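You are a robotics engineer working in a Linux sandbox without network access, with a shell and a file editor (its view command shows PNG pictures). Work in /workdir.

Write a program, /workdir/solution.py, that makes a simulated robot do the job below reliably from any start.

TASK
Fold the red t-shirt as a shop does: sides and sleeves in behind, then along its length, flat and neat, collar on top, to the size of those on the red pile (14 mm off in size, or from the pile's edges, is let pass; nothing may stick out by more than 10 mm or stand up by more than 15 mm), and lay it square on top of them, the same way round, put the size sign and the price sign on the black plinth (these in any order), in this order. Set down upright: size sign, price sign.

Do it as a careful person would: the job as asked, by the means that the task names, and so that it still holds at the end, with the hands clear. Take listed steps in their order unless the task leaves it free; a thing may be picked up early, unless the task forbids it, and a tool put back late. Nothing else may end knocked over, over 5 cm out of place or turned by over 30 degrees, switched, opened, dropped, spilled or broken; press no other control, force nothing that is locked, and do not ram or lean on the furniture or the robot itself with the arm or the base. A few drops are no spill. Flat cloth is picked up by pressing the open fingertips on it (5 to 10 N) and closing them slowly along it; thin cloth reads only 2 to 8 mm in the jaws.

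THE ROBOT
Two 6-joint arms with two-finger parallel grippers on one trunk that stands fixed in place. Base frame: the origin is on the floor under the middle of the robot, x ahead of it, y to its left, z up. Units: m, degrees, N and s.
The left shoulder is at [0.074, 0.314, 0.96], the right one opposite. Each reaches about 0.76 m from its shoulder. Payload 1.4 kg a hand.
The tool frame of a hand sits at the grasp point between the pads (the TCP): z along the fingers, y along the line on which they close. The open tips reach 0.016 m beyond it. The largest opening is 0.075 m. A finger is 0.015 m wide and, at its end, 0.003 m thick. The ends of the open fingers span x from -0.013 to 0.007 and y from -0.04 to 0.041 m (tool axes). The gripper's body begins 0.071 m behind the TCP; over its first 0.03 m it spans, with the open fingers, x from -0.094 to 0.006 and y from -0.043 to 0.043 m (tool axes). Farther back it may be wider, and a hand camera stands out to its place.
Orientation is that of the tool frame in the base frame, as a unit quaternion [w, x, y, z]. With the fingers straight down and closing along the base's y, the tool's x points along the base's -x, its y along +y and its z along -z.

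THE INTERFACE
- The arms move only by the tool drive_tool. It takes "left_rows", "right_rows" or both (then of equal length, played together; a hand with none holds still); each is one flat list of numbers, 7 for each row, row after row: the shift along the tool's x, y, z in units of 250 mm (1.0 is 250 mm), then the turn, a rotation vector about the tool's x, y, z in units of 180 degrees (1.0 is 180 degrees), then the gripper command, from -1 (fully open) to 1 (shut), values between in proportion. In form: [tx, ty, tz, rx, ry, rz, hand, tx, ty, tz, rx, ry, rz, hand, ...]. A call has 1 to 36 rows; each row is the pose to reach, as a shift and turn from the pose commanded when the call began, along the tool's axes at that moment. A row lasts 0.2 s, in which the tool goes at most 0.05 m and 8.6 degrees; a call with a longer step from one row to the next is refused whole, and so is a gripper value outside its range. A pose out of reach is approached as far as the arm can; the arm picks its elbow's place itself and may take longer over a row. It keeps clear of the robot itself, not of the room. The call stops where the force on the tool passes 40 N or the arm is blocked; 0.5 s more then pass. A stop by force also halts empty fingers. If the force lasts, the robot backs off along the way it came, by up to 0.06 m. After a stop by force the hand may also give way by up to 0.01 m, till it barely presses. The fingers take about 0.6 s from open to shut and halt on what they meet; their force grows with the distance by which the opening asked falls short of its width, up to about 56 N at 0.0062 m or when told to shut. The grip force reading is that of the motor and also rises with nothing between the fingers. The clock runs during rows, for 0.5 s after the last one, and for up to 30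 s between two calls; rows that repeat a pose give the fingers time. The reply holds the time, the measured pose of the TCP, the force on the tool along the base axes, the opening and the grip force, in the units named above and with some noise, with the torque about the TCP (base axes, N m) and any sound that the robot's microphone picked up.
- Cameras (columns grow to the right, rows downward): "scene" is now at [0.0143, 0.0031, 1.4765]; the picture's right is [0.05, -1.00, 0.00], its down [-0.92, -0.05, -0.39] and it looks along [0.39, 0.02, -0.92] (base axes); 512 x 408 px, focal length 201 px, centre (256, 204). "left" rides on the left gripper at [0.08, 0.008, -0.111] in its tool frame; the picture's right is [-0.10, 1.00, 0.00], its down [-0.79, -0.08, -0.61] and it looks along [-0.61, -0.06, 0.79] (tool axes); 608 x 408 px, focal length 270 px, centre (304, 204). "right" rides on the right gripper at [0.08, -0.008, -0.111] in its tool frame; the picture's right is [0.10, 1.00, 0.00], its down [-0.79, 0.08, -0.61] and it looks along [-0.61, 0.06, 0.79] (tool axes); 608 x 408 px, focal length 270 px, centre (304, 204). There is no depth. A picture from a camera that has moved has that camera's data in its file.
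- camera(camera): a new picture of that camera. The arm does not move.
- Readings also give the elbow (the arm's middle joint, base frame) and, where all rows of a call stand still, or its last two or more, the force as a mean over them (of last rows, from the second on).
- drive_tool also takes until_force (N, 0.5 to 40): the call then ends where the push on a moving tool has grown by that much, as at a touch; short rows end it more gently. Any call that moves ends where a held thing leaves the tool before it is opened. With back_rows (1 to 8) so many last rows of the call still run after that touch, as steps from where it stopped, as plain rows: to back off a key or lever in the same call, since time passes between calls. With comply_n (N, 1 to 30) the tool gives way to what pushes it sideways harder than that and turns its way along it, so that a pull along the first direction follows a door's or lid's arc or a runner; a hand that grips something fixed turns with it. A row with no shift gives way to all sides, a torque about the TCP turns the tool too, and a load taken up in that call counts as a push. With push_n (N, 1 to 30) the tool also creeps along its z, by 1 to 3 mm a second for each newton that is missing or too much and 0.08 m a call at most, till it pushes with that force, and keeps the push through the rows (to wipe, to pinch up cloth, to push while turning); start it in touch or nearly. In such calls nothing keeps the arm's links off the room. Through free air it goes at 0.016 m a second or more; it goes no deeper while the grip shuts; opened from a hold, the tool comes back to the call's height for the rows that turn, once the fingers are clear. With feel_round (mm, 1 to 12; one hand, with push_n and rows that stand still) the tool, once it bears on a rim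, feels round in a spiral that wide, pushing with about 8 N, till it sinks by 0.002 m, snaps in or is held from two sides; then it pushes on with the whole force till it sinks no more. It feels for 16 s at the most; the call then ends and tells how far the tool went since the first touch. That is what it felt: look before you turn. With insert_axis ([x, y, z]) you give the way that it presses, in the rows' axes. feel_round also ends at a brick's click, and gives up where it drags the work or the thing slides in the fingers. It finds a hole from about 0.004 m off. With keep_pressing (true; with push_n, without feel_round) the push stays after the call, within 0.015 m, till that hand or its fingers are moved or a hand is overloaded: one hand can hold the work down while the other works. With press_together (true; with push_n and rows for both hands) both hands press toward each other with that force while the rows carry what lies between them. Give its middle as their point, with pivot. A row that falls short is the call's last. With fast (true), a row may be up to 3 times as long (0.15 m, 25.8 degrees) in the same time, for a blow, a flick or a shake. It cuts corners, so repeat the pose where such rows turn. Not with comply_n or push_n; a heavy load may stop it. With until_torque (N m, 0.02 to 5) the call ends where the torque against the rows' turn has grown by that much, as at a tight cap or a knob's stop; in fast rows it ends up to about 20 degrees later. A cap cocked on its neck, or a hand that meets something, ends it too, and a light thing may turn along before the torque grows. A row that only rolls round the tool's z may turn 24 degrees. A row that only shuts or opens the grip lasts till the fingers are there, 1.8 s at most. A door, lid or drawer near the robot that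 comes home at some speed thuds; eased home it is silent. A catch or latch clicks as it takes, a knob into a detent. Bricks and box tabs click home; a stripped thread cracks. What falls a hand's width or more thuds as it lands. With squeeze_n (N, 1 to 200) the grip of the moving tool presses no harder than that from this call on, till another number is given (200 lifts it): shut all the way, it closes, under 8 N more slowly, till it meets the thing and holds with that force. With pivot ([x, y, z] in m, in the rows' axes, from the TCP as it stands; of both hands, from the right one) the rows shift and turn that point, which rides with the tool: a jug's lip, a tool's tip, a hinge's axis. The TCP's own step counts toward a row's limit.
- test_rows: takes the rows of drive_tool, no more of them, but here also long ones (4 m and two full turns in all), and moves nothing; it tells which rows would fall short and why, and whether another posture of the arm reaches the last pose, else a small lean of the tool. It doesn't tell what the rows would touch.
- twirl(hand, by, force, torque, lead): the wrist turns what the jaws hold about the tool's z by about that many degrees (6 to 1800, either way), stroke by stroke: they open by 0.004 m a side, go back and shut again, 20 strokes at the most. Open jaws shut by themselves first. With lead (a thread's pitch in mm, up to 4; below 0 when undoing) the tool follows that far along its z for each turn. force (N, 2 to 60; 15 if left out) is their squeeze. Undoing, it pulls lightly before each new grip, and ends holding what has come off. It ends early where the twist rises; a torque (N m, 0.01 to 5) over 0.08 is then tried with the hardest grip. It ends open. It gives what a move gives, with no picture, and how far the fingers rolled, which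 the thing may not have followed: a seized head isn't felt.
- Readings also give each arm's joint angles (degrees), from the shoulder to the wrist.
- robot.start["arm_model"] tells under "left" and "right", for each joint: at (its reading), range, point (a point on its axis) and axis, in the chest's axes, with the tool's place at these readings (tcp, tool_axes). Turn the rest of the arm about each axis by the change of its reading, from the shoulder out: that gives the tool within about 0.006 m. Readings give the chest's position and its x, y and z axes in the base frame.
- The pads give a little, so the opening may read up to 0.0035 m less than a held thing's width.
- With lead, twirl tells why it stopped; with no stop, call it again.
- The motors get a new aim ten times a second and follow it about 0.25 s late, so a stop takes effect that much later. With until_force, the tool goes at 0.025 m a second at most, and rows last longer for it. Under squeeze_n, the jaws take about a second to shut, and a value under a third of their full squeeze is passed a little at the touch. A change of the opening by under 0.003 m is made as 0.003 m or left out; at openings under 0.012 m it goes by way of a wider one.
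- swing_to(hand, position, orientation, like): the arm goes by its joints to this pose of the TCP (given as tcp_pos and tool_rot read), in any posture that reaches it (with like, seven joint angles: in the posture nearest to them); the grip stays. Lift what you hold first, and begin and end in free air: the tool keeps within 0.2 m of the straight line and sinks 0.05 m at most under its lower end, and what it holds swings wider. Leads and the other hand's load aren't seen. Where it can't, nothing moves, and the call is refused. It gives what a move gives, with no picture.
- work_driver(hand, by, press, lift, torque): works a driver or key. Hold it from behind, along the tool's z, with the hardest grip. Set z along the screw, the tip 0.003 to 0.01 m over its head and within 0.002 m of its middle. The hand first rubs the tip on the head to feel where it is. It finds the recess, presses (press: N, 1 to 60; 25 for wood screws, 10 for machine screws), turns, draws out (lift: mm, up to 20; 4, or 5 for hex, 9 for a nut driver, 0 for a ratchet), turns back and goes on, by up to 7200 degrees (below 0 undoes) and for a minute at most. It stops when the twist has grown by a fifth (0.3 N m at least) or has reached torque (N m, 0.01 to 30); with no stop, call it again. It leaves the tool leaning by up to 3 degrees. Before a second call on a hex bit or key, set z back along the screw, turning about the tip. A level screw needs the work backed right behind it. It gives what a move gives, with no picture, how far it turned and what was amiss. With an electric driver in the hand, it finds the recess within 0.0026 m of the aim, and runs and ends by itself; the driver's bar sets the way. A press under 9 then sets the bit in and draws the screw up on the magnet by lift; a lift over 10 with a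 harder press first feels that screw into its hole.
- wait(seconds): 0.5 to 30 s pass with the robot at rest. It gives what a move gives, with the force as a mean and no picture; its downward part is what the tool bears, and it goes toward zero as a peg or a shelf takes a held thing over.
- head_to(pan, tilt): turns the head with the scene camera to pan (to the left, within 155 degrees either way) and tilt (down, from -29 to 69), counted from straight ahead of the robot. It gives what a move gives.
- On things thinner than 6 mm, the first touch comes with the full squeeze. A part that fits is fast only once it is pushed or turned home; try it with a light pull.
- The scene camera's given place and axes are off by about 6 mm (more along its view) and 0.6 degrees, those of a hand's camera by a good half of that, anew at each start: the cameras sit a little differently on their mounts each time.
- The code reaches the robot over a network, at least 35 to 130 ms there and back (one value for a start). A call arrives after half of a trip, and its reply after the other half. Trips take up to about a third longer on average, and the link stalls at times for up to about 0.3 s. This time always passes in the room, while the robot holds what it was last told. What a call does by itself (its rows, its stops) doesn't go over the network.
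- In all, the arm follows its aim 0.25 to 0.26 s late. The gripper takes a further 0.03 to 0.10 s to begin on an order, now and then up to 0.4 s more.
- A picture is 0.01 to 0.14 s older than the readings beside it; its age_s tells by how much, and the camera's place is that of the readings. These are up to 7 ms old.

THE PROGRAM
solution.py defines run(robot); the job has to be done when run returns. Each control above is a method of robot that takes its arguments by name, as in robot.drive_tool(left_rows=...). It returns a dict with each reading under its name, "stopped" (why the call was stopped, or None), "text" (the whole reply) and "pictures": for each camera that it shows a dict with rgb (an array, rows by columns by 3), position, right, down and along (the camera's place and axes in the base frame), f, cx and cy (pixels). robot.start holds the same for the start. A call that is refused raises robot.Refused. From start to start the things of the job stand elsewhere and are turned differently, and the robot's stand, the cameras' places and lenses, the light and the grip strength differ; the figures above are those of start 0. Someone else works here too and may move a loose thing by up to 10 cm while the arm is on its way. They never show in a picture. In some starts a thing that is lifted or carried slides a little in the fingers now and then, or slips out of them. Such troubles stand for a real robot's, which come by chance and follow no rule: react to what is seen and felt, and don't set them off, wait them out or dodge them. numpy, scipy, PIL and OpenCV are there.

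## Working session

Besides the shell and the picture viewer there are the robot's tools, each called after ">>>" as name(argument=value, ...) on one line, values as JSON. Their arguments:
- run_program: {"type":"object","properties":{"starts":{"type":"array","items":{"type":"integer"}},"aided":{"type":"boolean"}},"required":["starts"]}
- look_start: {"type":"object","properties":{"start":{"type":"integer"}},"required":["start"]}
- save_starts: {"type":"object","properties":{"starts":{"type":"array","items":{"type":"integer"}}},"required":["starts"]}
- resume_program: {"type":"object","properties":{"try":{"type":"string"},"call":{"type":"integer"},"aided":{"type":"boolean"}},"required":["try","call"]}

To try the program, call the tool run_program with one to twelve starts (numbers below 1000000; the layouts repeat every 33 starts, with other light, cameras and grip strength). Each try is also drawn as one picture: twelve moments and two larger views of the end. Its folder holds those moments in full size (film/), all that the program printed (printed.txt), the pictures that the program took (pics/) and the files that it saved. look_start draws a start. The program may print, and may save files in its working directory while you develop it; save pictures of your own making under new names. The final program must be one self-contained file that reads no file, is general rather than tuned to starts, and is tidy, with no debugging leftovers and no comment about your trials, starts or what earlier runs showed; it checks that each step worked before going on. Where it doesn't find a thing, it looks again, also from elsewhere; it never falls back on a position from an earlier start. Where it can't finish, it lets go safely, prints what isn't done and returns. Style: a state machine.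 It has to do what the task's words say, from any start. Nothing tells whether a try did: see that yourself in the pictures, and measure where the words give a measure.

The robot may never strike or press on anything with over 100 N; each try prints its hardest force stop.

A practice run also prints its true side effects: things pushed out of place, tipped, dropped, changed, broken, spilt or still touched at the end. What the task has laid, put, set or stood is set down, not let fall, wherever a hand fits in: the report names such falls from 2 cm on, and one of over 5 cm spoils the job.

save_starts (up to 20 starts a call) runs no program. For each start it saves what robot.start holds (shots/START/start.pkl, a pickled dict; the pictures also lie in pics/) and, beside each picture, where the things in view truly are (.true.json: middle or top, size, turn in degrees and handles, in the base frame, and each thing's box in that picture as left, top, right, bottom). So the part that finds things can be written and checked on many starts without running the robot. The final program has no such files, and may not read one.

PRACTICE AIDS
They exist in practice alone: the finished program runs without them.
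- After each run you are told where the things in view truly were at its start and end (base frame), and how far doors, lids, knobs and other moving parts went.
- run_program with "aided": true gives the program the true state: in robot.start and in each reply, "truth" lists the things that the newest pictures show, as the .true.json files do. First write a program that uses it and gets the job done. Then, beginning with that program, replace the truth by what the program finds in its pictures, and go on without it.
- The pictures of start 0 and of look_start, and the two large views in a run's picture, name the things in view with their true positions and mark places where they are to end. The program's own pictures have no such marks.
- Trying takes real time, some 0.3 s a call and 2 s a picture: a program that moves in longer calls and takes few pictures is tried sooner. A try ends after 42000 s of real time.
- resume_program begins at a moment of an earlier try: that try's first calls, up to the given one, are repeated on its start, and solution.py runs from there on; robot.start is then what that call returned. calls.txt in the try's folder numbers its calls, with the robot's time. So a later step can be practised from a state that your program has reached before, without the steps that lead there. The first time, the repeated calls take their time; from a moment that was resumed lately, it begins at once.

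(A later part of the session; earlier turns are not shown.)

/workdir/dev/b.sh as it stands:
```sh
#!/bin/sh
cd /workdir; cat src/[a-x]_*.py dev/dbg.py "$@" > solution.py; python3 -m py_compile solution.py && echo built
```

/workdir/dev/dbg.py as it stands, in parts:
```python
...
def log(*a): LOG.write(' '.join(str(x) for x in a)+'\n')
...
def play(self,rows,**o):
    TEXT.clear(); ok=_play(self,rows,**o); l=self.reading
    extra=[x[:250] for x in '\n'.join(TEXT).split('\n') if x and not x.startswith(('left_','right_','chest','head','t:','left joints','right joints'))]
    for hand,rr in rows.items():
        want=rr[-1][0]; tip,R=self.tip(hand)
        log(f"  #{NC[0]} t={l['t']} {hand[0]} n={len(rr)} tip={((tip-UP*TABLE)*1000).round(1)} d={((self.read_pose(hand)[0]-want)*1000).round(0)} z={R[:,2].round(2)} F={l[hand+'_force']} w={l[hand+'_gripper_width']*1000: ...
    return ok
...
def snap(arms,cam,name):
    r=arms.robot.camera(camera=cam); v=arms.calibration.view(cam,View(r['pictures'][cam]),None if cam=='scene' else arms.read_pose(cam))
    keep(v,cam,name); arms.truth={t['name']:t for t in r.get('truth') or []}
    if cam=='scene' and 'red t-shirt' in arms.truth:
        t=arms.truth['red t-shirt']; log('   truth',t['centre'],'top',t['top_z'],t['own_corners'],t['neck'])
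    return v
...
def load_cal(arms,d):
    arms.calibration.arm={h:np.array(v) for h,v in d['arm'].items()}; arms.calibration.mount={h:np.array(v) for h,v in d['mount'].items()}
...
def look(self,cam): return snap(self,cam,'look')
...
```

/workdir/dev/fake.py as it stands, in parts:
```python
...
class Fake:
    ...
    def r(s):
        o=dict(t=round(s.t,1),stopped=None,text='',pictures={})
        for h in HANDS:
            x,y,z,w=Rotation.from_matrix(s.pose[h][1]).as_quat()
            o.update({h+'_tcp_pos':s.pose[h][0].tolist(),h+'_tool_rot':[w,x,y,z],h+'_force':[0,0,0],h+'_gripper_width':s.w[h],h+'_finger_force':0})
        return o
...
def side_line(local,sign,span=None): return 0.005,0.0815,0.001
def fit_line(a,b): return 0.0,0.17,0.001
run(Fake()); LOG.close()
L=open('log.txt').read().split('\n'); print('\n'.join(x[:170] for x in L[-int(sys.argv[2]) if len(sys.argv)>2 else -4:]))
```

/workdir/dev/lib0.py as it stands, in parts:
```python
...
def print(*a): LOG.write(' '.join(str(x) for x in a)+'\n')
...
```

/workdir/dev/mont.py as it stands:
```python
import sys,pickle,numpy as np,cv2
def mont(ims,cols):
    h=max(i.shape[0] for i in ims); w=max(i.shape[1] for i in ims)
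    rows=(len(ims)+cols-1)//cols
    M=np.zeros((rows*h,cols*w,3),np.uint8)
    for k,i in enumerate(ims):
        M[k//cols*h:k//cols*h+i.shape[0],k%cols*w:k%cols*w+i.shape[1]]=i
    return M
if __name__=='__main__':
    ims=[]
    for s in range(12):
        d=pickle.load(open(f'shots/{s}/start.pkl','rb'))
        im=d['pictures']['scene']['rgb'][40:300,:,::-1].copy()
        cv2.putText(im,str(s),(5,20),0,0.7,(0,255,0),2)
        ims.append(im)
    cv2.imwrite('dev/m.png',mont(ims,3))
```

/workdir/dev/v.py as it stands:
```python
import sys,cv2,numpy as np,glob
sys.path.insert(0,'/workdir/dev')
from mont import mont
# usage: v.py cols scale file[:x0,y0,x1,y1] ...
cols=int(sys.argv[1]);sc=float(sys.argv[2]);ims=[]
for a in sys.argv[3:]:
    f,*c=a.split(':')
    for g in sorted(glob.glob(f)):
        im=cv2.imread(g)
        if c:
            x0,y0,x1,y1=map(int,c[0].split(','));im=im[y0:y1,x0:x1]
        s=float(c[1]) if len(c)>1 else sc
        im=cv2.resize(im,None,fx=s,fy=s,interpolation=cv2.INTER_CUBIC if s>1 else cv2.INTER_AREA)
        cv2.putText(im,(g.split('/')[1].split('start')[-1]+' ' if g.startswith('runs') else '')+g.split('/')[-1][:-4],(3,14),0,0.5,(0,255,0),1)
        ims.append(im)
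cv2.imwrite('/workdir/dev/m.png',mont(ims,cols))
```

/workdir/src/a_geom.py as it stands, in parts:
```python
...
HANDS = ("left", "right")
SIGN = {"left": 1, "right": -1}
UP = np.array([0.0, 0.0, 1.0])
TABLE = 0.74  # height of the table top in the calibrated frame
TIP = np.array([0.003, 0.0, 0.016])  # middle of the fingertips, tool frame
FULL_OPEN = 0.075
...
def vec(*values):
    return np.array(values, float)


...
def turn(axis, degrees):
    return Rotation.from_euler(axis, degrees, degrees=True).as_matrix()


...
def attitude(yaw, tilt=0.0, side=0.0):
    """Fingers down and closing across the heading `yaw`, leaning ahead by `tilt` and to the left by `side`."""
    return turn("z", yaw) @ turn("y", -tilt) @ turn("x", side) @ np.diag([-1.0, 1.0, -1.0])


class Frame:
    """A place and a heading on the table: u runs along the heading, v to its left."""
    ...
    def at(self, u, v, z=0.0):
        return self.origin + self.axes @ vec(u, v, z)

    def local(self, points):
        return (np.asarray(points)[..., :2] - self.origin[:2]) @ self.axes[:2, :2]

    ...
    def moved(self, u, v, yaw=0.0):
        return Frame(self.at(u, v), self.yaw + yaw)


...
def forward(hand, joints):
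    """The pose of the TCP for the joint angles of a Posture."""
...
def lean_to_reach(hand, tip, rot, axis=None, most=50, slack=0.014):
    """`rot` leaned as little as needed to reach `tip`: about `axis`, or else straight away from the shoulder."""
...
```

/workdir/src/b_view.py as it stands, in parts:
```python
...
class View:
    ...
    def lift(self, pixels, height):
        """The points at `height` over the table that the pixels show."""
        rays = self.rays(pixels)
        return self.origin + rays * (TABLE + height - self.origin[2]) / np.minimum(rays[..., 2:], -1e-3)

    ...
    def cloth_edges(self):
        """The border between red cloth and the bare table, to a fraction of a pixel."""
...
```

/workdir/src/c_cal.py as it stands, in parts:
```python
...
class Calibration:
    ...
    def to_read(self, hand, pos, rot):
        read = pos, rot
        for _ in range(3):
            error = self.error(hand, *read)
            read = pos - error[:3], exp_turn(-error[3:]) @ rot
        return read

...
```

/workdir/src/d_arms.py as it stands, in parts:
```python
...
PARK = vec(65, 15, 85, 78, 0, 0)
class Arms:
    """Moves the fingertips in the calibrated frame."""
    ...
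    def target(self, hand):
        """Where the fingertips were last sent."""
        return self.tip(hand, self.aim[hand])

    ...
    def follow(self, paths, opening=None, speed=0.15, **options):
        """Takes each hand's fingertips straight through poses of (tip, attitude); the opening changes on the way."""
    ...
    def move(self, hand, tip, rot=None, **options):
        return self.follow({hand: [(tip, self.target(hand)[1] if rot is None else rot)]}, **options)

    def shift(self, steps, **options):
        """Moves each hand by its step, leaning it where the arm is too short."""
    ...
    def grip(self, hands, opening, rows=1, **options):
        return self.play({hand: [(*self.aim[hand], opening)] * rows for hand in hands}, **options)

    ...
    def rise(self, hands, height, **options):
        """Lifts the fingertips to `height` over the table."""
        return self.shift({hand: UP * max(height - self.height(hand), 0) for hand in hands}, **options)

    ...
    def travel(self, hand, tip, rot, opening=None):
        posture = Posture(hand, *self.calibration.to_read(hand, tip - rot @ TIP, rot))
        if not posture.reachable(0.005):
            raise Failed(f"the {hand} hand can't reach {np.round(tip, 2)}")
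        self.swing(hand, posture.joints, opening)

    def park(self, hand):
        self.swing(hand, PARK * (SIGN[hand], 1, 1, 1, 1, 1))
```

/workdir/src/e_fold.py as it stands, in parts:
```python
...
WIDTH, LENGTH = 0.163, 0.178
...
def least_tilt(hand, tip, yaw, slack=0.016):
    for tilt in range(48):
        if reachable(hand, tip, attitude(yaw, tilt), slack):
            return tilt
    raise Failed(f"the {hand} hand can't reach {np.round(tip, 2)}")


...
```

View /workdir/dev/m.png

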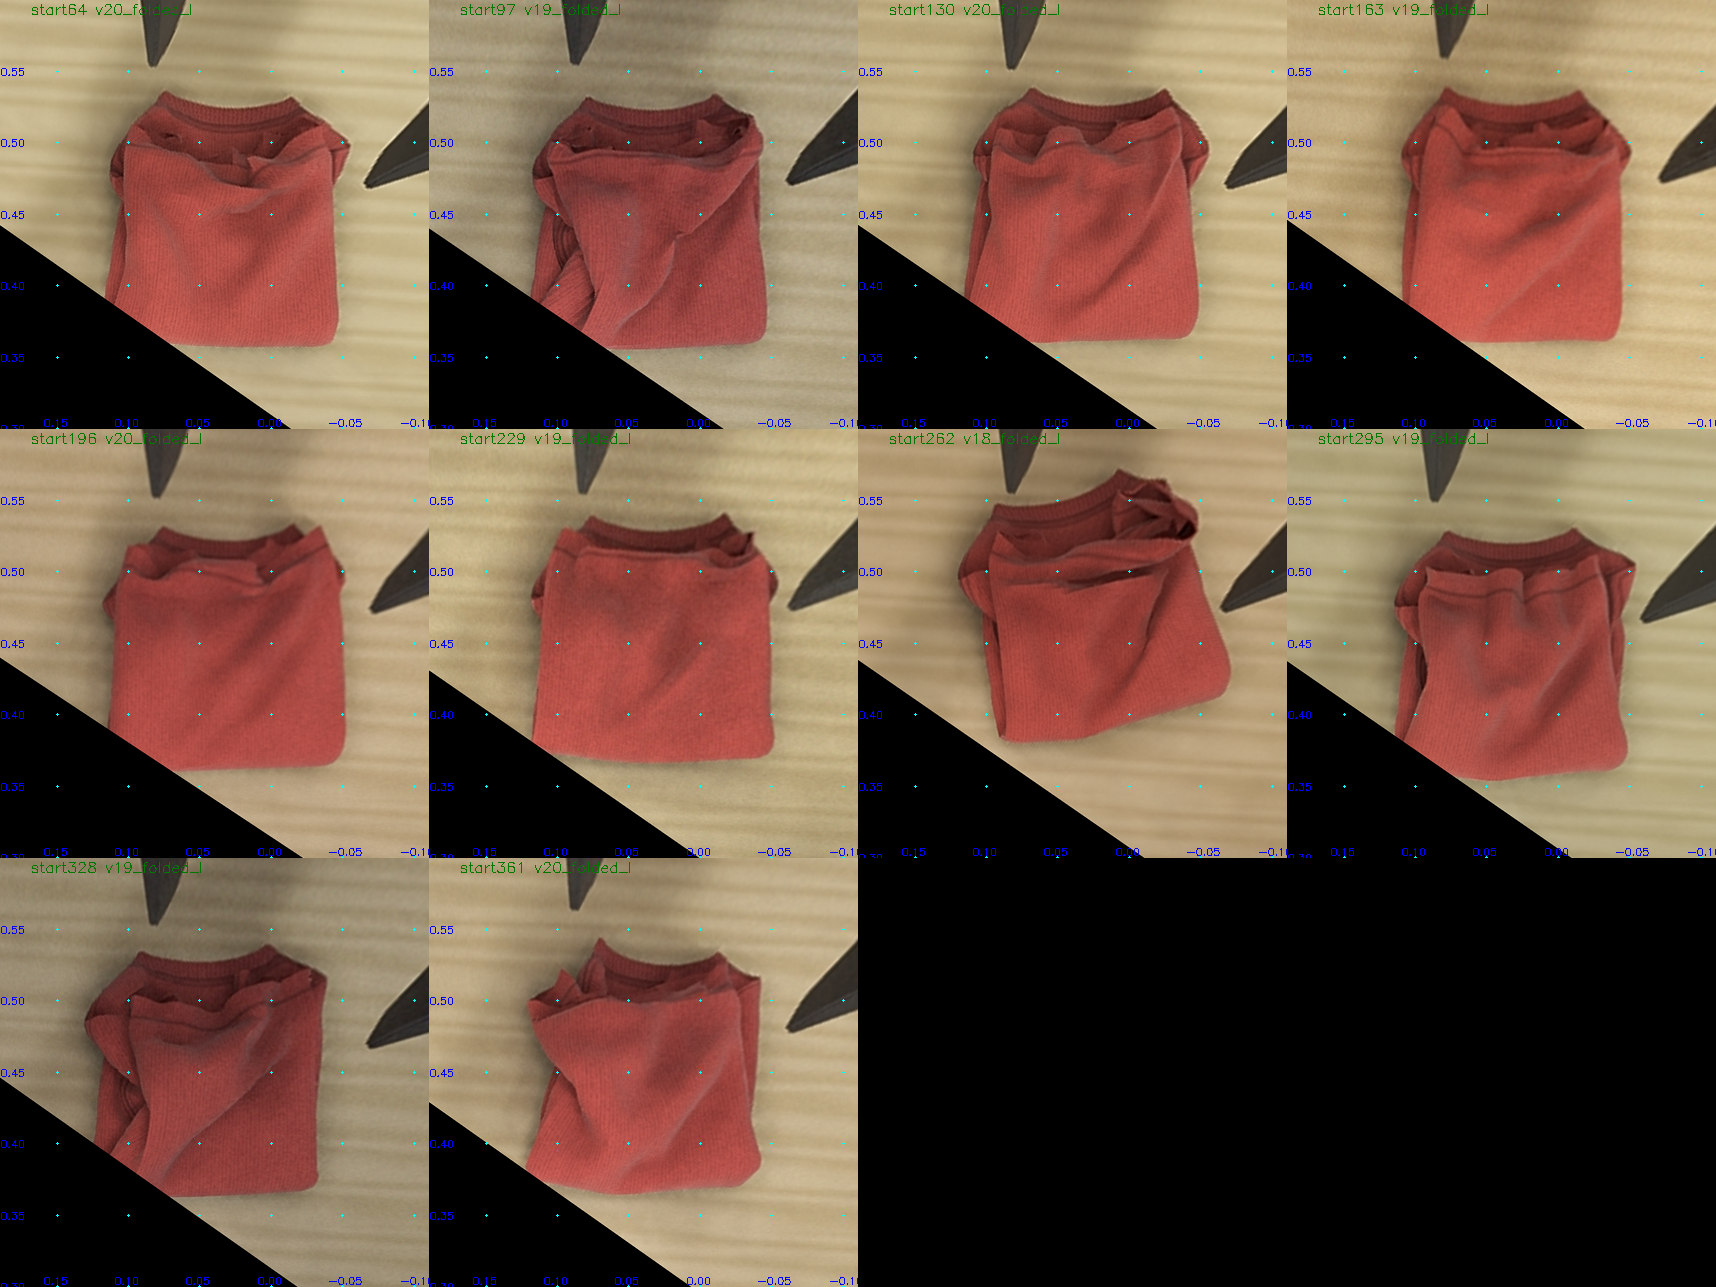

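```bash
cd /workdir; R=runs/013_start; python3 dev/v.py 4 0.75 ${R}196/v*_side_l.png ${R}196/v*_grip_l.png ${R}196/v*_over_l.png ${R}196/v*_lay_l.png ${R}196/v*_laid_l.png ${R}196/v*_free_l.png ${R}196/v*_onpile_r.png  ${R}130/v*_over_l.png ${R}130/v*_lay_l.png ${R}130/v*_laid_l.png ${R}130/v*_free_l.png ${R}130/v*_onpile_r.png ${R}229/v*_side_l.png ${R}229/v*_over_l.png ${R}229/v*_onpile_r.png ${R}64/v*_grip_l.png; grep -A1 "pic v.._\(folded\|final\|rightdone\)_s" ${R}{130,196,229}/log.txt | grep truth | cut -c1-200;  sed -n '/^TR/,$p' ${R}196/log.txt | cut -c1-150 | grep -v "pic\|truth" | head -20
```

```text
runs/013_start130/log.txt-   truth [0.509, 0.03, 0.747] top 0.776 [[0.325, -0.002, 0.754], [0.338, 0.071, 0.749], [0.607, 0.007, 0.753], [0.6, 0.051, 0.764]] [0.668, 0.019, 0.742]
runs/013_start130/log.txt-   truth [0.429, 0.033, 0.753] top 0.782 [[0.511, 0.006, 0.749], [0.493, 0.05, 0.749], [0.464, 0.012, 0.746], [0.458, 0.061, 0.754]] [0.524, 0.022, 0.742]
runs/013_start130/log.txt-   truth [0.505, -0.304, 0.803] top 0.852 [[0.533, -0.239, 0.782], [0.505, -0.366, 0.782], [0.531, -0.286, 0.786], [0.506, -0.287, 0.781]] [0.532, -0.321, 0.782]
runs/013_start196/log.txt-   truth [0.51, 0.029, 0.747] top 0.773 [[0.327, 0.003, 0.755], [0.337, 0.072, 0.75], [0.61, 0.009, 0.752], [0.604, 0.053, 0.764]] [0.668, 0.019, 0.742]
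runs/013_start196/log.txt-   truth [0.428, 0.037, 0.752] top 0.776 [[0.515, -0.001, 0.746], [0.498, 0.065, 0.747], [0.464, 0.021, 0.746], [0.456, 0.069, 0.751]] [0.519, 0.032, 0.742]
runs/013_start196/log.txt-   truth [0.481, -0.3, 0.803] top 0.853 [[0.508, -0.265, 0.782], [0.498, -0.331, 0.782], [0.52, -0.284, 0.793], [0.49, -0.332, 0.795]] [0.548, -0.301, 0.782]
runs/013_start229/log.txt-   truth [0.512, 0.031, 0.748] top 0.778 [[0.333, 0.014, 0.755], [0.336, 0.087, 0.75], [0.612, 0.018, 0.752], [0.607, 0.047, 0.766]] [0.669, 0.019, 0.742]
runs/013_start229/log.txt-   truth [0.433, 0.036, 0.753] top 0.774 [[0.516, 0.0, 0.748], [0.508, 0.064, 0.747], [0.469, 0.028, 0.748], [0.465, 0.056, 0.75]] [0.526, 0.029, 0.742]
runs/013_start229/log.txt-   truth [0.536, -0.307, 0.803] top 0.858 [[0.498, -0.279, 0.781], [0.495, -0.365, 0.782], [0.576, -0.274, 0.781], [0.533, -0.302, 0.782]] [0.549, -0.301, 0.782]
TR {'lean': 0, 'opening': 0.065, 'lean2': 30, 'hang': 0.19, 'zrel': 0.055, 'speed': 0.1, 'out': 0.004}
  #104 t=178.9 r n=28 tip=[382.9  34.8  52. ] d=[-1. -1.  2.] z=[ 0.    0.01 -1.  ] F=[2.5, 2.1, 1.5] w=65.1 gf=0.0 wall=793   
  #105 t=180.1 r n=3 tip=[393.3  35.4  10.4] d=[-1. -1.  2.] z=[ 0.  0. -1.] F=[-4.9, -4.4, 2.0] w=65.1 gf=0.0 wall=804   
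  #106 t=181.5 r n=3 tip=[392.9  35.2   5.1] d=[-1. -1. 11.] z=[ 0.   -0.01 -1.  ] F=[-4.8, -2.7, 14.0] w=65.0 gf=0.1 wall=834   
  #108 t=184.4 r n=9 tip=[422.9  33.6   5.3] d=[-3. -3. 11.] z=[-0.01 -0.01 -1.  ] F=[0.2, 3.0, 13.9] w=8.7 gf=54.1 wall=895   
  #114 t=188.4 r n=13 tip=[423.2  34.    7.5] d=[ -46.   -5. -181.] z=[-0.   -0.01 -1.  ] F=[0.3, 2.1, 6.6] w=8.5 gf=53.8 wall=971  ['right hand out o
  #118 t=199.9 r n=51 tip=[ 550.9 -309.8  220.7] d=[-2.  0. -9.] z=[ 0.18 -0.01 -0.98] F=[-5.9, 0.9, -2.5] w=8.3 gf=53.6 wall=1168   
  #119 t=201.8 l n=7 tip=[419.4  -1.2 120.5] d=[-1. -1.  0.] z=[ 0.22 -0.61 -0.76] F=[0.9, 0.5, 1.5] w=75.0 gf=0.0 wall=1192   
  #122 t=204.7 r n=11 tip=[ 516.7 -304.3   96.2] d=[  0.   1. -10.] z=[ 0.26 -0.01 -0.97] F=[5.1, -1.6, 0.2] w=8.1 gf=54.3 wall=1232   
  #124 t=206.8 r n=7 tip=[ 476.9 -297.6   53. ] d=[13.  2. -3.] z=[ 0.55 -0.05 -0.83] F=[3.9, -0.2, 0.5] w=7.9 gf=53.4 wall=1266   
  #127 t=208.2 r n=2 tip=[ 475.7 -297.1   52.6] d=[12.  3. -3.] z=[ 0.55 -0.04 -0.83] F=[0.2, -0.8, 2.6] w=39.8 gf=0.0 wall=1285   
  #129 t=209.7 r n=4 tip=[ 438.2 -294.1   65.1] d=[  5.   2. -10.] z=[ 0.52 -0.04 -0.86] F=[2.5, 0.5, -2.1] w=40.0 gf=0.0 wall=1297   
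  #130 t=210.8 r n=3 tip=[ 436.2 -295.9  138.1] d=[  3.   0. -12.] z=[ 0.51 -0.04 -0.86] F=[-1.3, 1.9, -2.8] w=40.0 gf=0.1 wall=1305   
  #132 t=215.4 r n=20 tip=[ 509.9 -335.6  180.3] d=[  1.  -0. -10.] z=[ 0.17  0.06 -0.98] F=[-0.6, 0.7, 0.1] w=75.0 gf=0.0 wall=1309   
  #134 t=219.1 r n=15 tip=[ 193.7 -582.9  216. ] d=[  1.  -4. -18.] z=[ 0.06 -0.03 -1.  ] F=[2.1, -5.4, 2.5] w=75.0 gf=0.0 wall=1311   
  #135 t=224.5 l n=24 tip=[195.3 589.8 234. ] d=[ 1. -1. -1.] z=[ 0.04  0.11 -0.99] F=[3.3, 3.1, 0.3] w=75.0 gf=0.1 wall=1314   
```

View /workdir/dev/m.png

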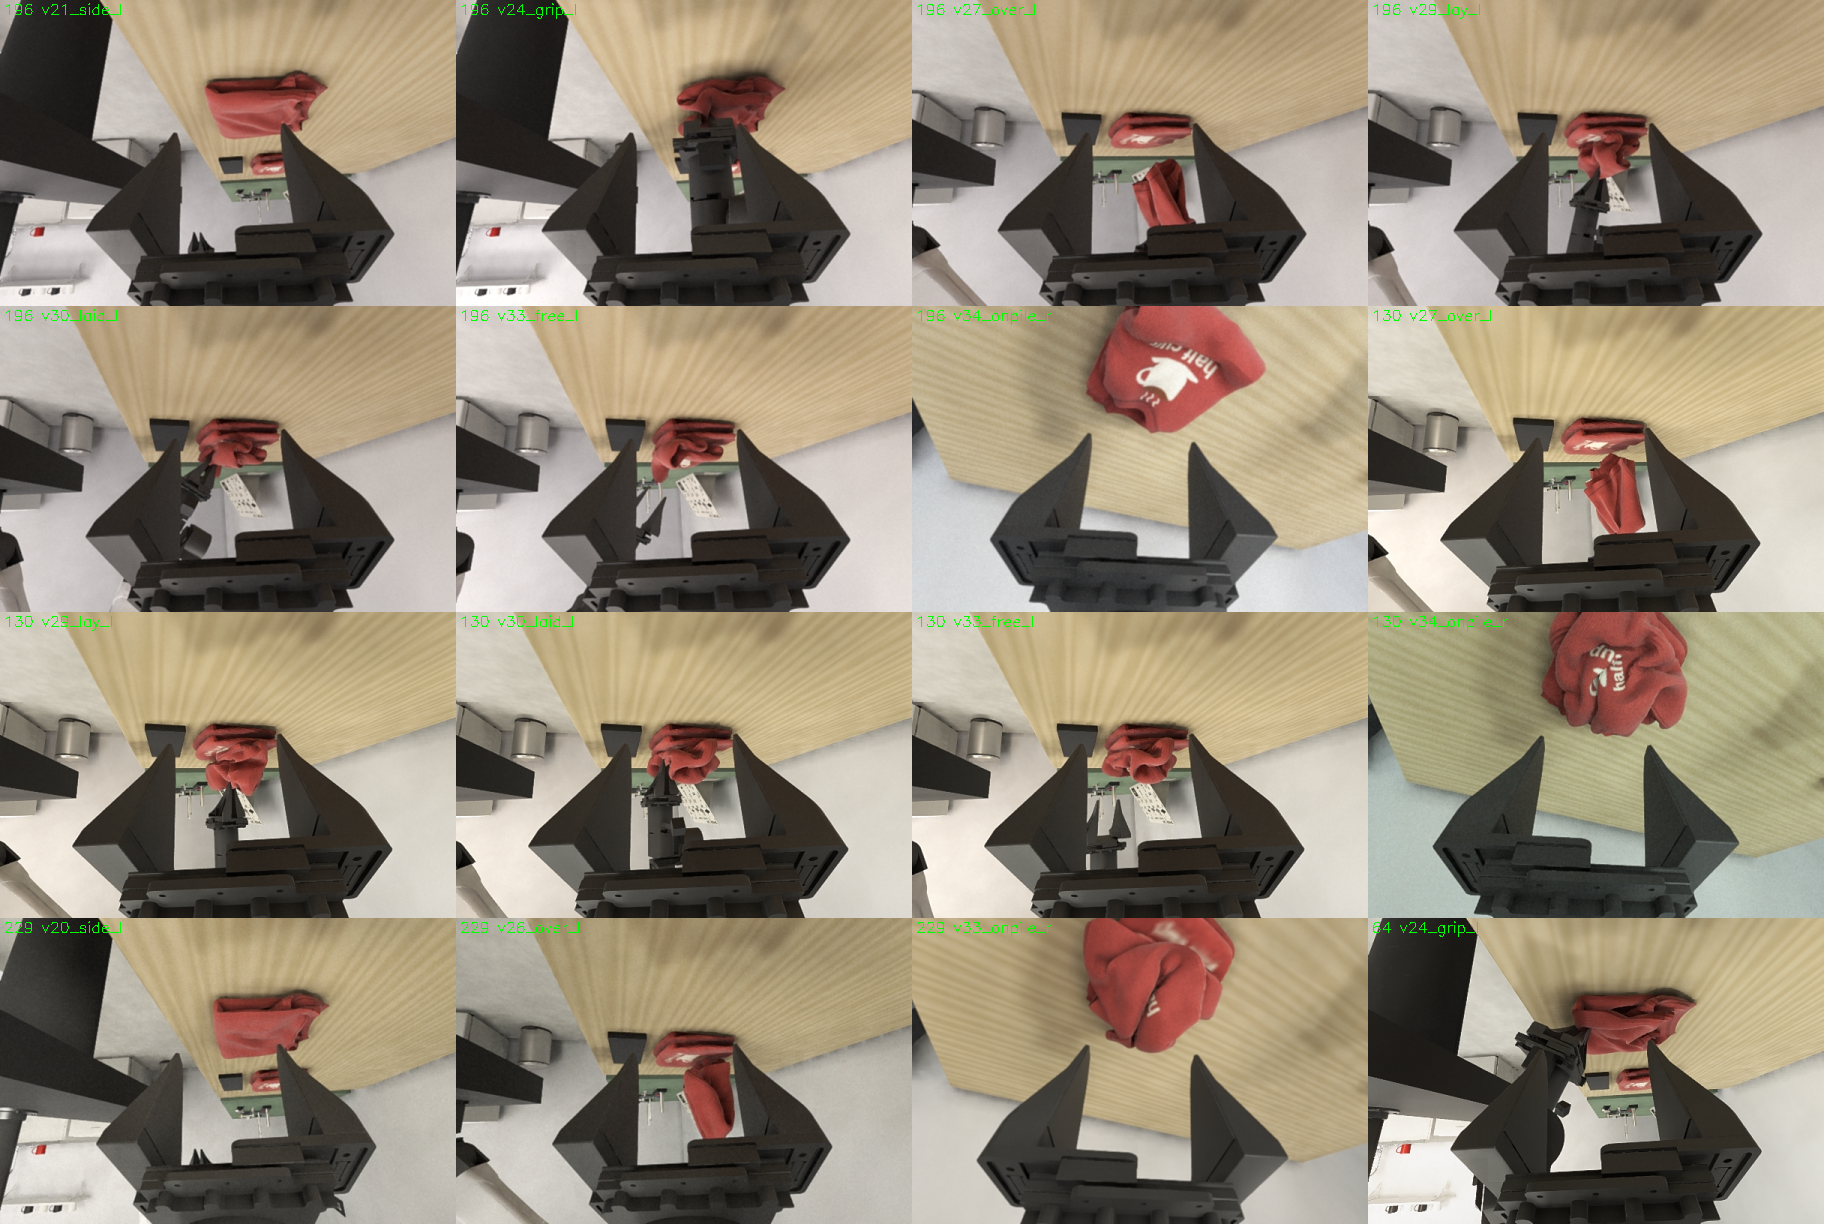

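```bash
cd /workdir; R=runs/013_start; python3 dev/v.py 4 3 ${R}{196,130,328,295}/v*_over_s.png:250,140,400,280 ${R}{196,130,328,295}/v*_hang_s.png:180,150,330,290; python3 - <<'E'
import cv2,numpy as np,glob
a=cv2.imread('/workdir/dev/m.png'); f=sorted(glob.glob('/workdir/runs/013_start196/film/*')); print(f, cv2.imread(f[0]).shape)
E
grep -A1 "pic v.._\(over\|grip\|hang\)_s" ${R}{130,196,328}/log.txt | grep truth | cut -c1-200
```

```text
['/workdir/runs/013_start196/film/00_0s.png', '/workdir/runs/013_start196/film/01_24s.png', '/workdir/runs/013_start196/film/02_51s.png', '/workdir/runs/013_start196/film/03_76s.png', '/workdir/runs/013_start196/film/04_83s.png', '/workdir/runs/013_start196/film/05_100s.png', '/workdir/runs/013_start196/film/06_110s.png', '/workdir/runs/013_start196/film/07_123s.png', '/workdir/runs/013_start196/film/08_148s.png', '/workdir/runs/013_start196/film/09_179s.png', '/workdir/runs/013_start196/film/10_202s.png', '/workdir/runs/013_start196/film/11_225s.png'] (400, 640, 3)
runs/013_start130/log.txt-   truth [0.433, 0.033, 0.752] top 0.778 [[0.511, 0.003, 0.748], [0.495, 0.049, 0.748], [0.467, 0.011, 0.745], [0.461, 0.061, 0.754]] [0.525, 0.021, 0.742]
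runs/013_start130/log.txt-   truth [0.542, -0.308, 0.889] top 0.989 [[0.541, -0.243, 0.816], [0.508, -0.364, 0.818], [0.531, -0.285, 0.824], [0.501, -0.3, 0.83]] [0.526, -0.322, 0.811]
runs/013_start196/log.txt-   truth [0.436, 0.036, 0.753] top 0.783 [[0.515, -0.003, 0.746], [0.5, 0.062, 0.747], [0.465, 0.019, 0.746], [0.458, 0.066, 0.749]] [0.521, 0.029, 0.742]
runs/013_start196/log.txt-   truth [0.539, -0.308, 0.927] top 0.995 [[0.519, -0.266, 0.844], [0.518, -0.328, 0.865], [0.535, -0.285, 0.899], [0.53, -0.332, 0.911]] [0.532, -0.306, 0.835]
runs/013_start328/log.txt-   truth [0.432, 0.043, 0.752] top 0.782 [[0.508, 0.025, 0.753], [0.494, 0.068, 0.755], [0.473, 0.034, 0.745], [0.464, 0.078, 0.754]] [0.524, 0.045, 0.742]
runs/013_start328/log.txt-   truth [0.539, -0.304, 0.9] top 0.982 [[0.541, -0.266, 0.834], [0.504, -0.341, 0.827], [0.544, -0.286, 0.86], [0.519, -0.325, 0.857]] [0.541, -0.296, 0.813]
```

View /workdir/dev/m.png

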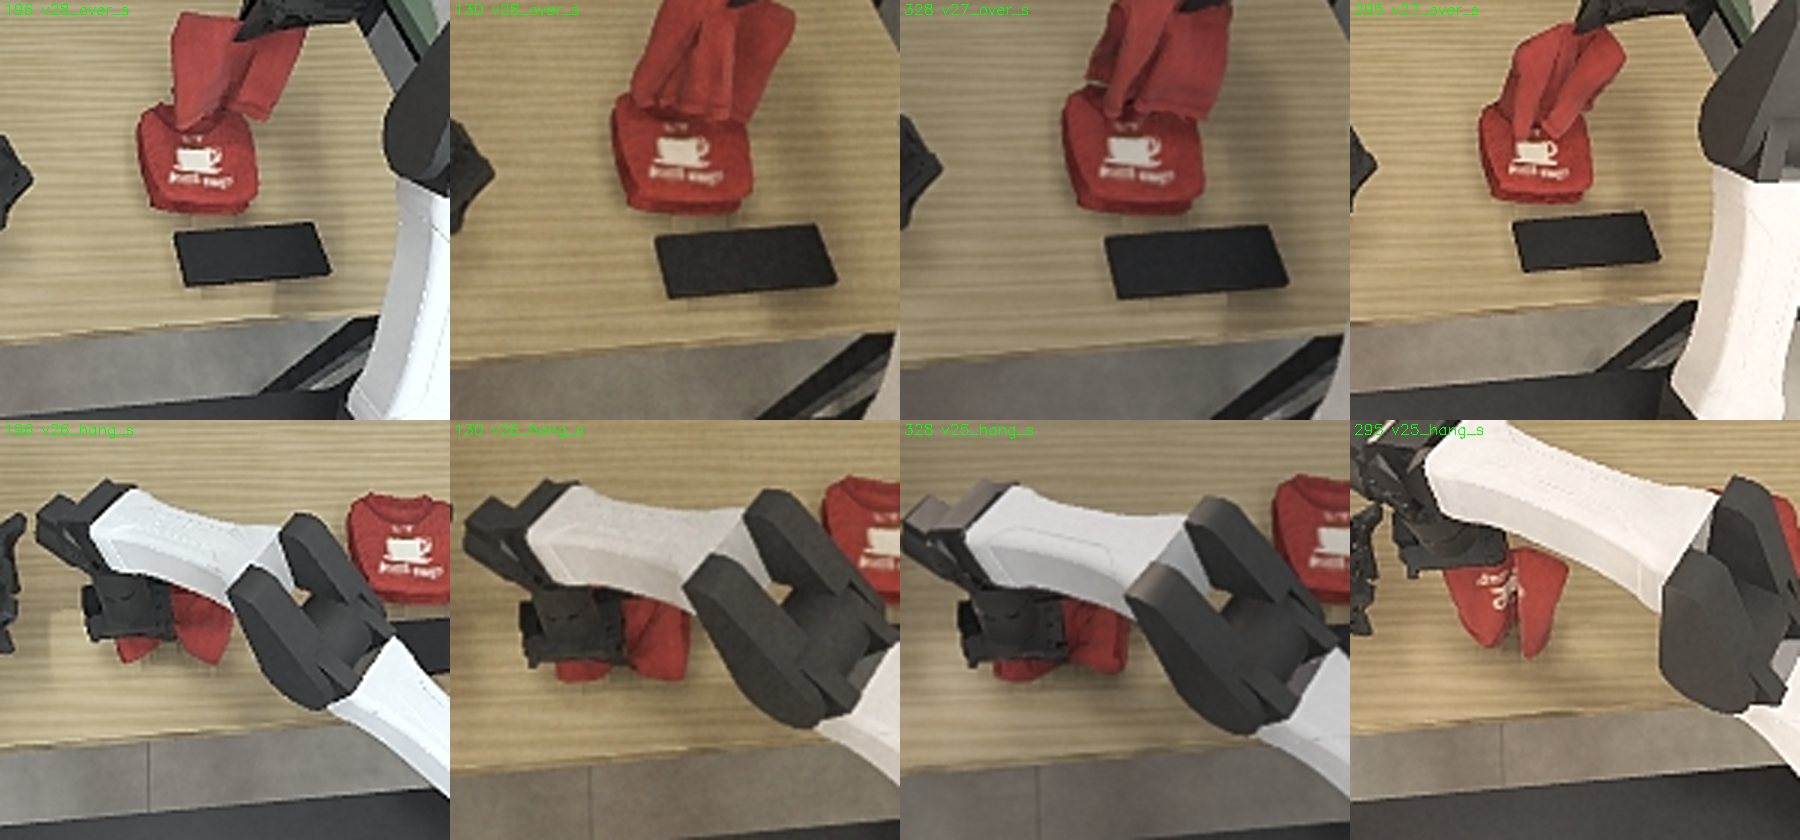

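```bash
cd /workdir; grep -n -B6 -A6 "^package" runs/013_start229/log.txt | cut -c1-140; grep "^strip\|^pile\|^LEN\| g {" runs/013_start229/log.txt; sed -n '92,102p' runs/013_start229/calls.txt | cut -c1-100
```

```text
121-  #93 t=163.2 r n=27 tip=[ 193.1 -578.5  231.4] d=[ 0. -0. -1.] z=[ 0.05 -0.05 -1.  ] F=[3.3, -5.7, 1.6] w=30.2 gf=0.0 wall=798   
122-  pic v17_folded_s
123-   truth [0.433, 0.036, 0.753] top 0.774 [[0.516, 0.0, 0.748], [0.508, 0.064, 0.747], [0.469, 0.028, 0.748], [0.465, 0.056, 0.75]] [0.52
124-  PROF folded         L  nan  nan  nan   54   79   81   81 | R  nan  nan  nan  nan   82   81   81 | W  nan  nan  nan  nan  160  162  162
125-  pic v18_look_s
126-   truth [0.433, 0.036, 0.753] top 0.774 [[0.516, 0.0, 0.748], [0.508, 0.064, 0.747], [0.469, 0.028, 0.748], [0.465, 0.056, 0.75]] [0.52
127:package fold 180.4 slope -0.046 mid -1.9
128-  #96 t=167.8 l n=19 tip=[432.4  68.2 160.4] d=[1. 1. 0.] z=[ 0.06 -0.03 -1.  ] F=[8.0, -4.2, 1.6] w=74.6 gf=0.1 wall=802   
129-  pic v19_folded_l
130-  #98 t=171.1 l n=13 tip=[399.  209.3 121.1] d=[-1. -1.  1.] z=[ 0.   -0.57 -0.82] F=[1.5, -0.2, 1.2] w=74.6 gf=0.1 wall=805   
131-  pic v20_side_l
132-TR {'lean': 0, 'opening': 0.05, 'lean2': 0, 'hang': 0.19, 'zrel': 0.055, 'speed': 0.1, 'out': 0.004}
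133-  #100 t=177.3 r n=27 tip=[380.6  37.9  48.1] d=[-1. -1. -2.] z=[ 0. -0. -1.] F=[-6.8, -8.6, -0.4] w=50.2 gf=0.1 wall=809   
pile (0.5321 -0.3053 -6.4)
strip (0.3426 0.0433 -4.0) 147 303
LEN {'arc': 0.6, 'pull': 0.22, 'zpull': 0.02, 'vg': 0.055, 'tilt': 35, 'zend': 0.03, 'sweep': 0.02, 'speed': 0.12, 'spread': 0.005, 'short': 0.03}
 g {'left': array([0.0296, 0.0432]), 'right': array([ 0.0306, -0.0415])}
92 157.1 s drive_tool
93 163.2 s drive_tool
94 163.3 s camera
95 163.4 s camera
96 167.8 s drive_tool
97 167.9 s camera
98 171.1 s drive_tool
99 171.2 s camera
100 177.3 s drive_tool
101 178.3 s drive_tool
102 179.3 s drive_tool
```

```bash
cd /workdir; cat >> dev/dbg.py <<'E'

def resumed(robot,logfile):
    arms=Arms(robot)
    for line in open('/workdir/runs/'+logfile+'/log.txt'):
        if line.startswith('CAL'): load_cal(arms,eval(line[4:]))
    for h in HANDS: arms.aim[h]=forward(h,PARK*(SIGN[h],1,1,1,1,1))
    return arms
def counter():
    try: k=int(open('/workdir/dev/counter').read())
    except Exception: k=0
    open('/workdir/dev/counter','w').write(str(k+1)); return k
E
cat > dev/e9.py <<'E'

def overview(arms,F,name,u=0.17,hand='left',z=0.16):
    s=SIGN[hand]; tip=F.at(u-0.02,0.03*s,z); rot=attitude(F.yaw-25*s,least_tilt(hand,tip,F.yaw-25*s,0.025)+2)
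    arms.travel(hand,tip,rot,FULL_OPEN); snap(arms,hand,name)

def find_package(arms,strip):
    v=arms.look('scene'); l=strip.local(v.lift(v.cloth_edges(),0.008))
    m=(np.abs(l[:,1])<0.06)&(np.abs(l[:,0]-0.16)<0.06); sl,off,sc=fit_line(l[m,1],l[m,0])
    L=side_line(l,1,(0.2,0.3)); Rr=side_line(l,-1,(0.2,0.3)); mid=(L[1]+L[0]*0.22-Rr[1]-Rr[0]*0.22)/2
    log('package fold %.1f slope %.3f mid %.1f'%(off*1000,sl,mid*1000))
    return strip.moved(off,mid,-np.degrees(sl))

def att(yaw,flip,lean): return turn('z',yaw)@turn('y',-lean)@attitude(-90 if flip else 90)
def transfer(arms,pk,pile,lean=0,opening=0.03,lean2=45,hang=0.19,press=0.005,out=0.004,u0=0.22,z0=0.16,zrel=0.055,urel=0.012):
    log('TR',{k:v for k,v in locals().items() if isinstance(v,(float,int,str,tuple))})
    h='right'; ahead=pk.axes[:,0]
    rot=att(pk.yaw,0,lean); y=-rot[:,1]
    low=pk.at(-out,0); mid=low+y*opening/2
    arms.travel(h,mid+0.05*UP-0.01*ahead,rot,opening)
    arms.move(h,mid+0.008*UP-0.01*ahead*(lean>0),rot,speed=0.08); arms.move(h,mid-press*UP-0.01*ahead*(lean>0),rot,speed=0.03)
    reach=opening*np.cos(np.radians(lean))
    poses=[(low+ahead*reach*min(1.2*s,1)+y*opening/2*(1-s)-press*UP,opening*(1-s)) for s in (0.12,0.24,0.36,0.48,0.6,0.72,0.85,1,1)]
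    arms.play({h:[(*arms.calibration.to_read(h,t-rot@TIP,rot),w) for t,w in poses]})
    snap(arms,h,'grip')
    tip=arms.target(h)[0]; g=pk.local(tip)[0]
    path=[(pk.at(g+0.05*(1-np.cos(a)),0,hang*np.sin(a)),att(pk.yaw,0,lean*(1-np.sin(a)))) for a in np.linspace(0,np.pi/2,7)[1:]]
    path=[(t,lean_to_reach(h,t,r,r[:,0],60)) for t,r in path]
    near=pile.moved(-LENGTH/2,0)
    a=path[-1][0]; b=near.at(u0,0,0.04+hang)
    a2=vec(0.38,-0.12,TABLE+0.04+hang); a3=vec(0.42,-0.25,a2[2]); r=att(pk.yaw,0,0)
    for s in (0.25,0.5,0.75,1):
        t=a+(a2-a)*s; path.append((t,lean_to_reach(h,t,r,r[:,0],60)))
    for s in np.linspace(0,1,9)[1:]:
        t=a2+(a3-a2)*s; r=attitude(pk.yaw+90+(pile.yaw-90-pk.yaw-90)*s)
        path.append((t,lean_to_reach(h,t,r)))
    for s in (0.2,0.4,0.6,0.8,1):
        t=a3+(b-a3)*s; path.append((t,lean_to_reach(h,t,r,r[:,0],60)))
    arms.follow({h:path},speed=0.15)
    tip=vec(0.50,-0.06,TABLE+0.09); arms.travel('left',tip,attitude(-65,45))
    snap(arms,'left','over'); snap(arms,'scene','over')
    path=[]
    for u,z in ((u0,z0),(0.15,0.13),(0.09,0.09),(0.045,0.068),(urel,zrel)):
        t=near.at(u,0,z); r=att(pile.yaw,1,lean2); path.append((t,lean_to_reach(h,t,r,r[:,0])))
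    arms.follow({h:path[:2]},speed=0.1); snap(arms,'left','lay')
    arms.follow({h:path[2:]},speed=0.1); snap(arms,'left','laid'); snap(arms,h,'laid'); snap(arms,'scene','laid')
    arms.grip([h],0.03,2)
    arms.shift({h:-0.035*pile.axes[:,0]+0.012*UP},speed=0.05); arms.rise([h],0.14)
    snap(arms,'left','free')
    overview(arms,pile,'onpile',0.05,h,0.17); arms.park(h); snap(arms,'scene','final')

TR=[dict(),dict(opening=0.02),dict(opening=0.05),dict(lean=45,opening=0.05,press=-0.001)]
def run(robot):
    k=counter()
    arms=resumed(robot,'013_start229')
    try:
        pile=Frame((0.5321,-0.3053),-6.4)
        pk=find_package(arms,Frame((0.3426,0.0433),-4.0).moved(-0.1525,0))
        transfer(arms,pk,pile,**TR[k%len(TR)])
    except Exception as e:
        import traceback; log(traceback.format_exc())
E
cat >> dev/fake.py <<'E'
E
sed -i 's|^run(Fake()); LOG.close()|def counter(): return k//33\n_res=resumed\ndef resumed(robot,f):\n    for h in HANDS: robot.pose[h]=forward(h,PARK*(SIGN[h],1,1,1,1,1))\n    return _res(robot,f)\nrun(Fake()); LOG.close()|' dev/fake.py
dev/b.sh dev/e9.py; for k in 31 130; do python3 dev/fake.py $k 4; done; echo 0 > dev/counter; chmod 666 dev/counter
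```

```text
built
UNREACHABLE right [ 0.3993 -0.0375  0.9682] [ 44.  43.  49.  86.  -6. -45.] 0.02414253462153837
UNREACHABLE right [ 0.393  -0.0571  0.9732] [ 42.  39.  55.  85.  -4. -47.] 0.03236434317542092
UNREACHABLE right [ 0.3868 -0.0768  0.9781] [ 40.  35.  59.  85.  -3. -49.] 0.039955372605977535
UNREACHABLE right [ 0.3804 -0.0964  0.9831] [ 38.  32.  64.  85.  -2. -51.] 0.04830793205645206
UNREACHABLE right [ 0.374  -0.1161  0.9881] [ 36.  28.  68.  86.  -1. -53.] 0.05598377954395395
UNREACHABLE right [ 0.3754 -0.1203  0.9881] [ 35.  29.  67.  86.  -1. -48.] 0.05507441522937695
UNREACHABLE right [ 0.3769 -0.1246  0.9881] [ 34.  29.  67.  85.  -1. -44.] 0.05428749771035857
UNREACHABLE right [ 0.3783 -0.1289  0.9882] [ 33.  29.  66.  85.  -1. -39.] 0.05363260361229699
UNREACHABLE right [ 0.3797 -0.1332  0.9882] [ 32.  29.  66.  85.  -1. -34.] 0.05311809379185667
UNREACHABLE right [ 0.381  -0.1375  0.9881] [ 31.  29.  66.  85.  -1. -30.] 0.05245126914696541
UNREACHABLE right [ 0.3823 -0.1419  0.9881] [ 30.  30.  66.  85.  -1. -25.] 0.051954976457906366
UNREACHABLE right [ 0.3836 -0.1462  0.9881] [ 29.  30.  65.  85.  -1. -21.] 0.05163558750009645
UNREACHABLE right [ 0.3849 -0.1505  0.988 ] [ 27.  30.  65.  85.  -1. -16.] 0.05149813146131743
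UNREACHABLE right [ 0.3862 -0.1549  0.988 ] [ 26.  30.  65.  85.  -1. -12.] 0.051244423378654036
UNREACHABLE right [ 0.3874 -0.1592  0.9879] [25. 30. 65. 85. -1. -8.] 0.05118643548080559
UNREACHABLE right [ 0.3886 -0.1635  0.9879] [24. 30. 65. 85. -1. -3.] 0.051326966328558155
UNREACHABLE right [ 0.3898 -0.1679  0.9878] [22. 30. 65. 85. -1.  1.] 0.05166744796102751
UNREACHABLE right [ 0.3909 -0.1722  0.9877] [21. 30. 66. 85. -1.  6.] 0.05188541943787328
UNREACHABLE right [ 0.392  -0.1764  0.9876] [20. 29. 66. 85. -1. 10.] 0.052300811895812815
UNREACHABLE right [ 0.3932 -0.1807  0.9876] [18. 29. 66. 85. -1. 15.] 0.05291287108015774
UNREACHABLE right [ 0.3943 -0.185   0.9875] [17. 29. 67. 85. -1. 19.] 0.05371951195622787
UNREACHABLE right [ 0.3953 -0.1892  0.9874] [16. 29. 67. 85. -1. 24.] 0.05435696824529701
UNREACHABLE right [ 0.3964 -0.1934  0.9873] [15. 29. 67. 85. -1. 28.] 0.05517013410483196
UNREACHABLE right [ 0.3974 -0.1976  0.9872] [14. 28. 68. 85. -1. 33.] 0.05615498013427678
UNREACHABLE right [ 0.3985 -0.2018  0.9871] [12. 28. 68. 85. -1. 37.] 0.057306237945353944
UNREACHABLE right [ 0.3994 -0.2059  0.987 ] [11. 27. 69. 85. -1. 42.] 0.05942168869722764
UNREACHABLE right [ 0.4004 -0.21    0.9869] [10. 26. 70. 85. -1. 46.] 0.06168273511137262
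UNREACHABLE right [ 0.4013 -0.2141  0.9868] [ 9. 26. 71. 84. -1. 51.] 0.06407641485526655
UNREACHABLE right [ 0.4023 -0.2182  0.9867] [ 8. 25. 73. 84. -1. 56.] 0.06658856624318954
UNREACHABLE right [ 0.4579 -0.2625  0.9856] [-0. 29. 66. 85. -1. 93.] 0.053658616084365784
UNREACHABLE right [ 0.4815 -0.2689  0.9853] [-1. 33. 60. 85. -1. 92.] 0.042240544704577054
UNREACHABLE right [ 0.5051 -0.2754  0.985 ] [-2. 37. 54. 85. -2. 91.] 0.030821256909451866
  pic v10_onpile_r
  #25 t=45.3 r n=16 tip=[ 192.9 -578.2  232.3] d=[ 0. -0. -0.] z=[ 0.05 -0.05 -1.  ] F=[0, 0, 0] w=75.0 gf=0 wall=0   
  pic v11_final_s

UNREACHABLE right [ 0.4018 -0.0376  0.9682] [ 44.  43.  49.  85.  -6. -45.] 0.02399441705183175
UNREACHABLE right [ 0.395  -0.0572  0.9731] [ 42.  39.  54.  85.  -4. -47.] 0.03188186087702172
UNREACHABLE right [ 0.3881 -0.0768  0.9781] [ 40.  36.  59.  85.  -3. -49.] 0.03915322277843841
UNREACHABLE right [ 0.3811 -0.0964  0.9831] [ 38.  32.  64.  85.  -2. -51.] 0.04790011023559715
UNREACHABLE right [ 0.374  -0.1161  0.9881] [ 36.  28.  68.  86.  -1. -53.] 0.055983779543954115
UNREACHABLE right [ 0.3754 -0.1203  0.9881] [ 35.  29.  67.  86.  -1. -48.] 0.055074415229377005
UNREACHABLE right [ 0.3769 -0.1246  0.9881] [ 34.  29.  67.  85.  -1. -44.] 0.05428749771035857
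UNREACHABLE right [ 0.3783 -0.1289  0.9882] [ 33.  29.  66.  85.  -1. -39.] 0.05363260361229705
UNREACHABLE right [ 0.3797 -0.1332  0.9882] [ 32.  29.  66.  85.  -1. -34.] 0.053118093791856724
UNREACHABLE right [ 0.381  -0.1375  0.9881] [ 31.  29.  66.  85.  -1. -30.] 0.05245126914696557
UNREACHABLE right [ 0.3823 -0.1419  0.9881] [ 30.  30.  66.  85.  -1. -25.] 0.05195497645790642
UNREACHABLE right [ 0.3836 -0.1462  0.9881] [ 29.  30.  65.  85.  -1. -21.] 0.051635587500096336
UNREACHABLE right [ 0.3849 -0.1505  0.988 ] [ 27.  30.  65.  85.  -1. -16.] 0.05149813146131749
UNREACHABLE right [ 0.3862 -0.1549  0.988 ] [ 26.  30.  65.  85.  -1. -12.] 0.0512444233786542
UNREACHABLE right [ 0.3874 -0.1592  0.9879] [25. 30. 65. 85. -1. -8.] 0.05118643548080554
UNREACHABLE right [ 0.3886 -0.1635  0.9879] [24. 30. 65. 85. -1. -3.] 0.05132696632855799
UNREACHABLE right [ 0.3898 -0.1679  0.9878] [22. 30. 65. 85. -1.  1.] 0.05166744796102757
UNREACHABLE right [ 0.3909 -0.1722  0.9877] [21. 30. 66. 85. -1.  6.] 0.05188541943787339
UNREACHABLE right [ 0.392  -0.1764  0.9876] [20. 29. 66. 85. -1. 10.] 0.05230081189581287
UNREACHABLE right [ 0.3932 -0.1807  0.9876] [18. 29. 66. 85. -1. 15.] 0.052912871080157686
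UNREACHABLE right [ 0.3943 -0.185   0.9875] [17. 29. 67. 85. -1. 19.] 0.05371951195622782
UNREACHABLE right [ 0.3953 -0.1892  0.9874] [16. 29. 67. 85. -1. 24.] 0.054356968245297066
UNREACHABLE right [ 0.3964 -0.1934  0.9873] [15. 29. 67. 85. -1. 28.] 0.055170134104832014
UNREACHABLE right [ 0.3974 -0.1976  0.9872] [14. 28. 68. 85. -1. 33.] 0.05615498013427683
UNREACHABLE right [ 0.3985 -0.2018  0.9871] [12. 28. 68. 85. -1. 37.] 0.05730623794535383
UNREACHABLE right [ 0.3994 -0.2059  0.987 ] [11. 27. 69. 85. -1. 42.] 0.05942168869722758
UNREACHABLE right [ 0.4004 -0.21    0.9869] [10. 26. 70. 85. -1. 46.] 0.061682735111372566
UNREACHABLE right [ 0.4013 -0.2141  0.9868] [ 9. 26. 71. 84. -1. 51.] 0.06407641485526655
UNREACHABLE right [ 0.4023 -0.2182  0.9867] [ 8. 25. 73. 84. -1. 56.] 0.06658856624318932
UNREACHABLE right [ 0.4579 -0.2625  0.9856] [-0. 29. 66. 85. -1. 93.] 0.05365861608436567
UNREACHABLE right [ 0.4815 -0.2689  0.9853] [-1. 33. 60. 85. -1. 92.] 0.04224054470457694
UNREACHABLE right [ 0.5051 -0.2754  0.985 ] [-2. 37. 54. 85. -2. 91.] 0.030821256909451755
  pic v10_onpile_r
  #25 t=45.3 r n=16 tip=[ 192.9 -578.2  232.3] d=[-0. -0.  0.] z=[ 0.05 -0.05 -1.  ] F=[0, 0, 0] w=75.0 gf=0 wall=1   
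  pic v11_final_s
```

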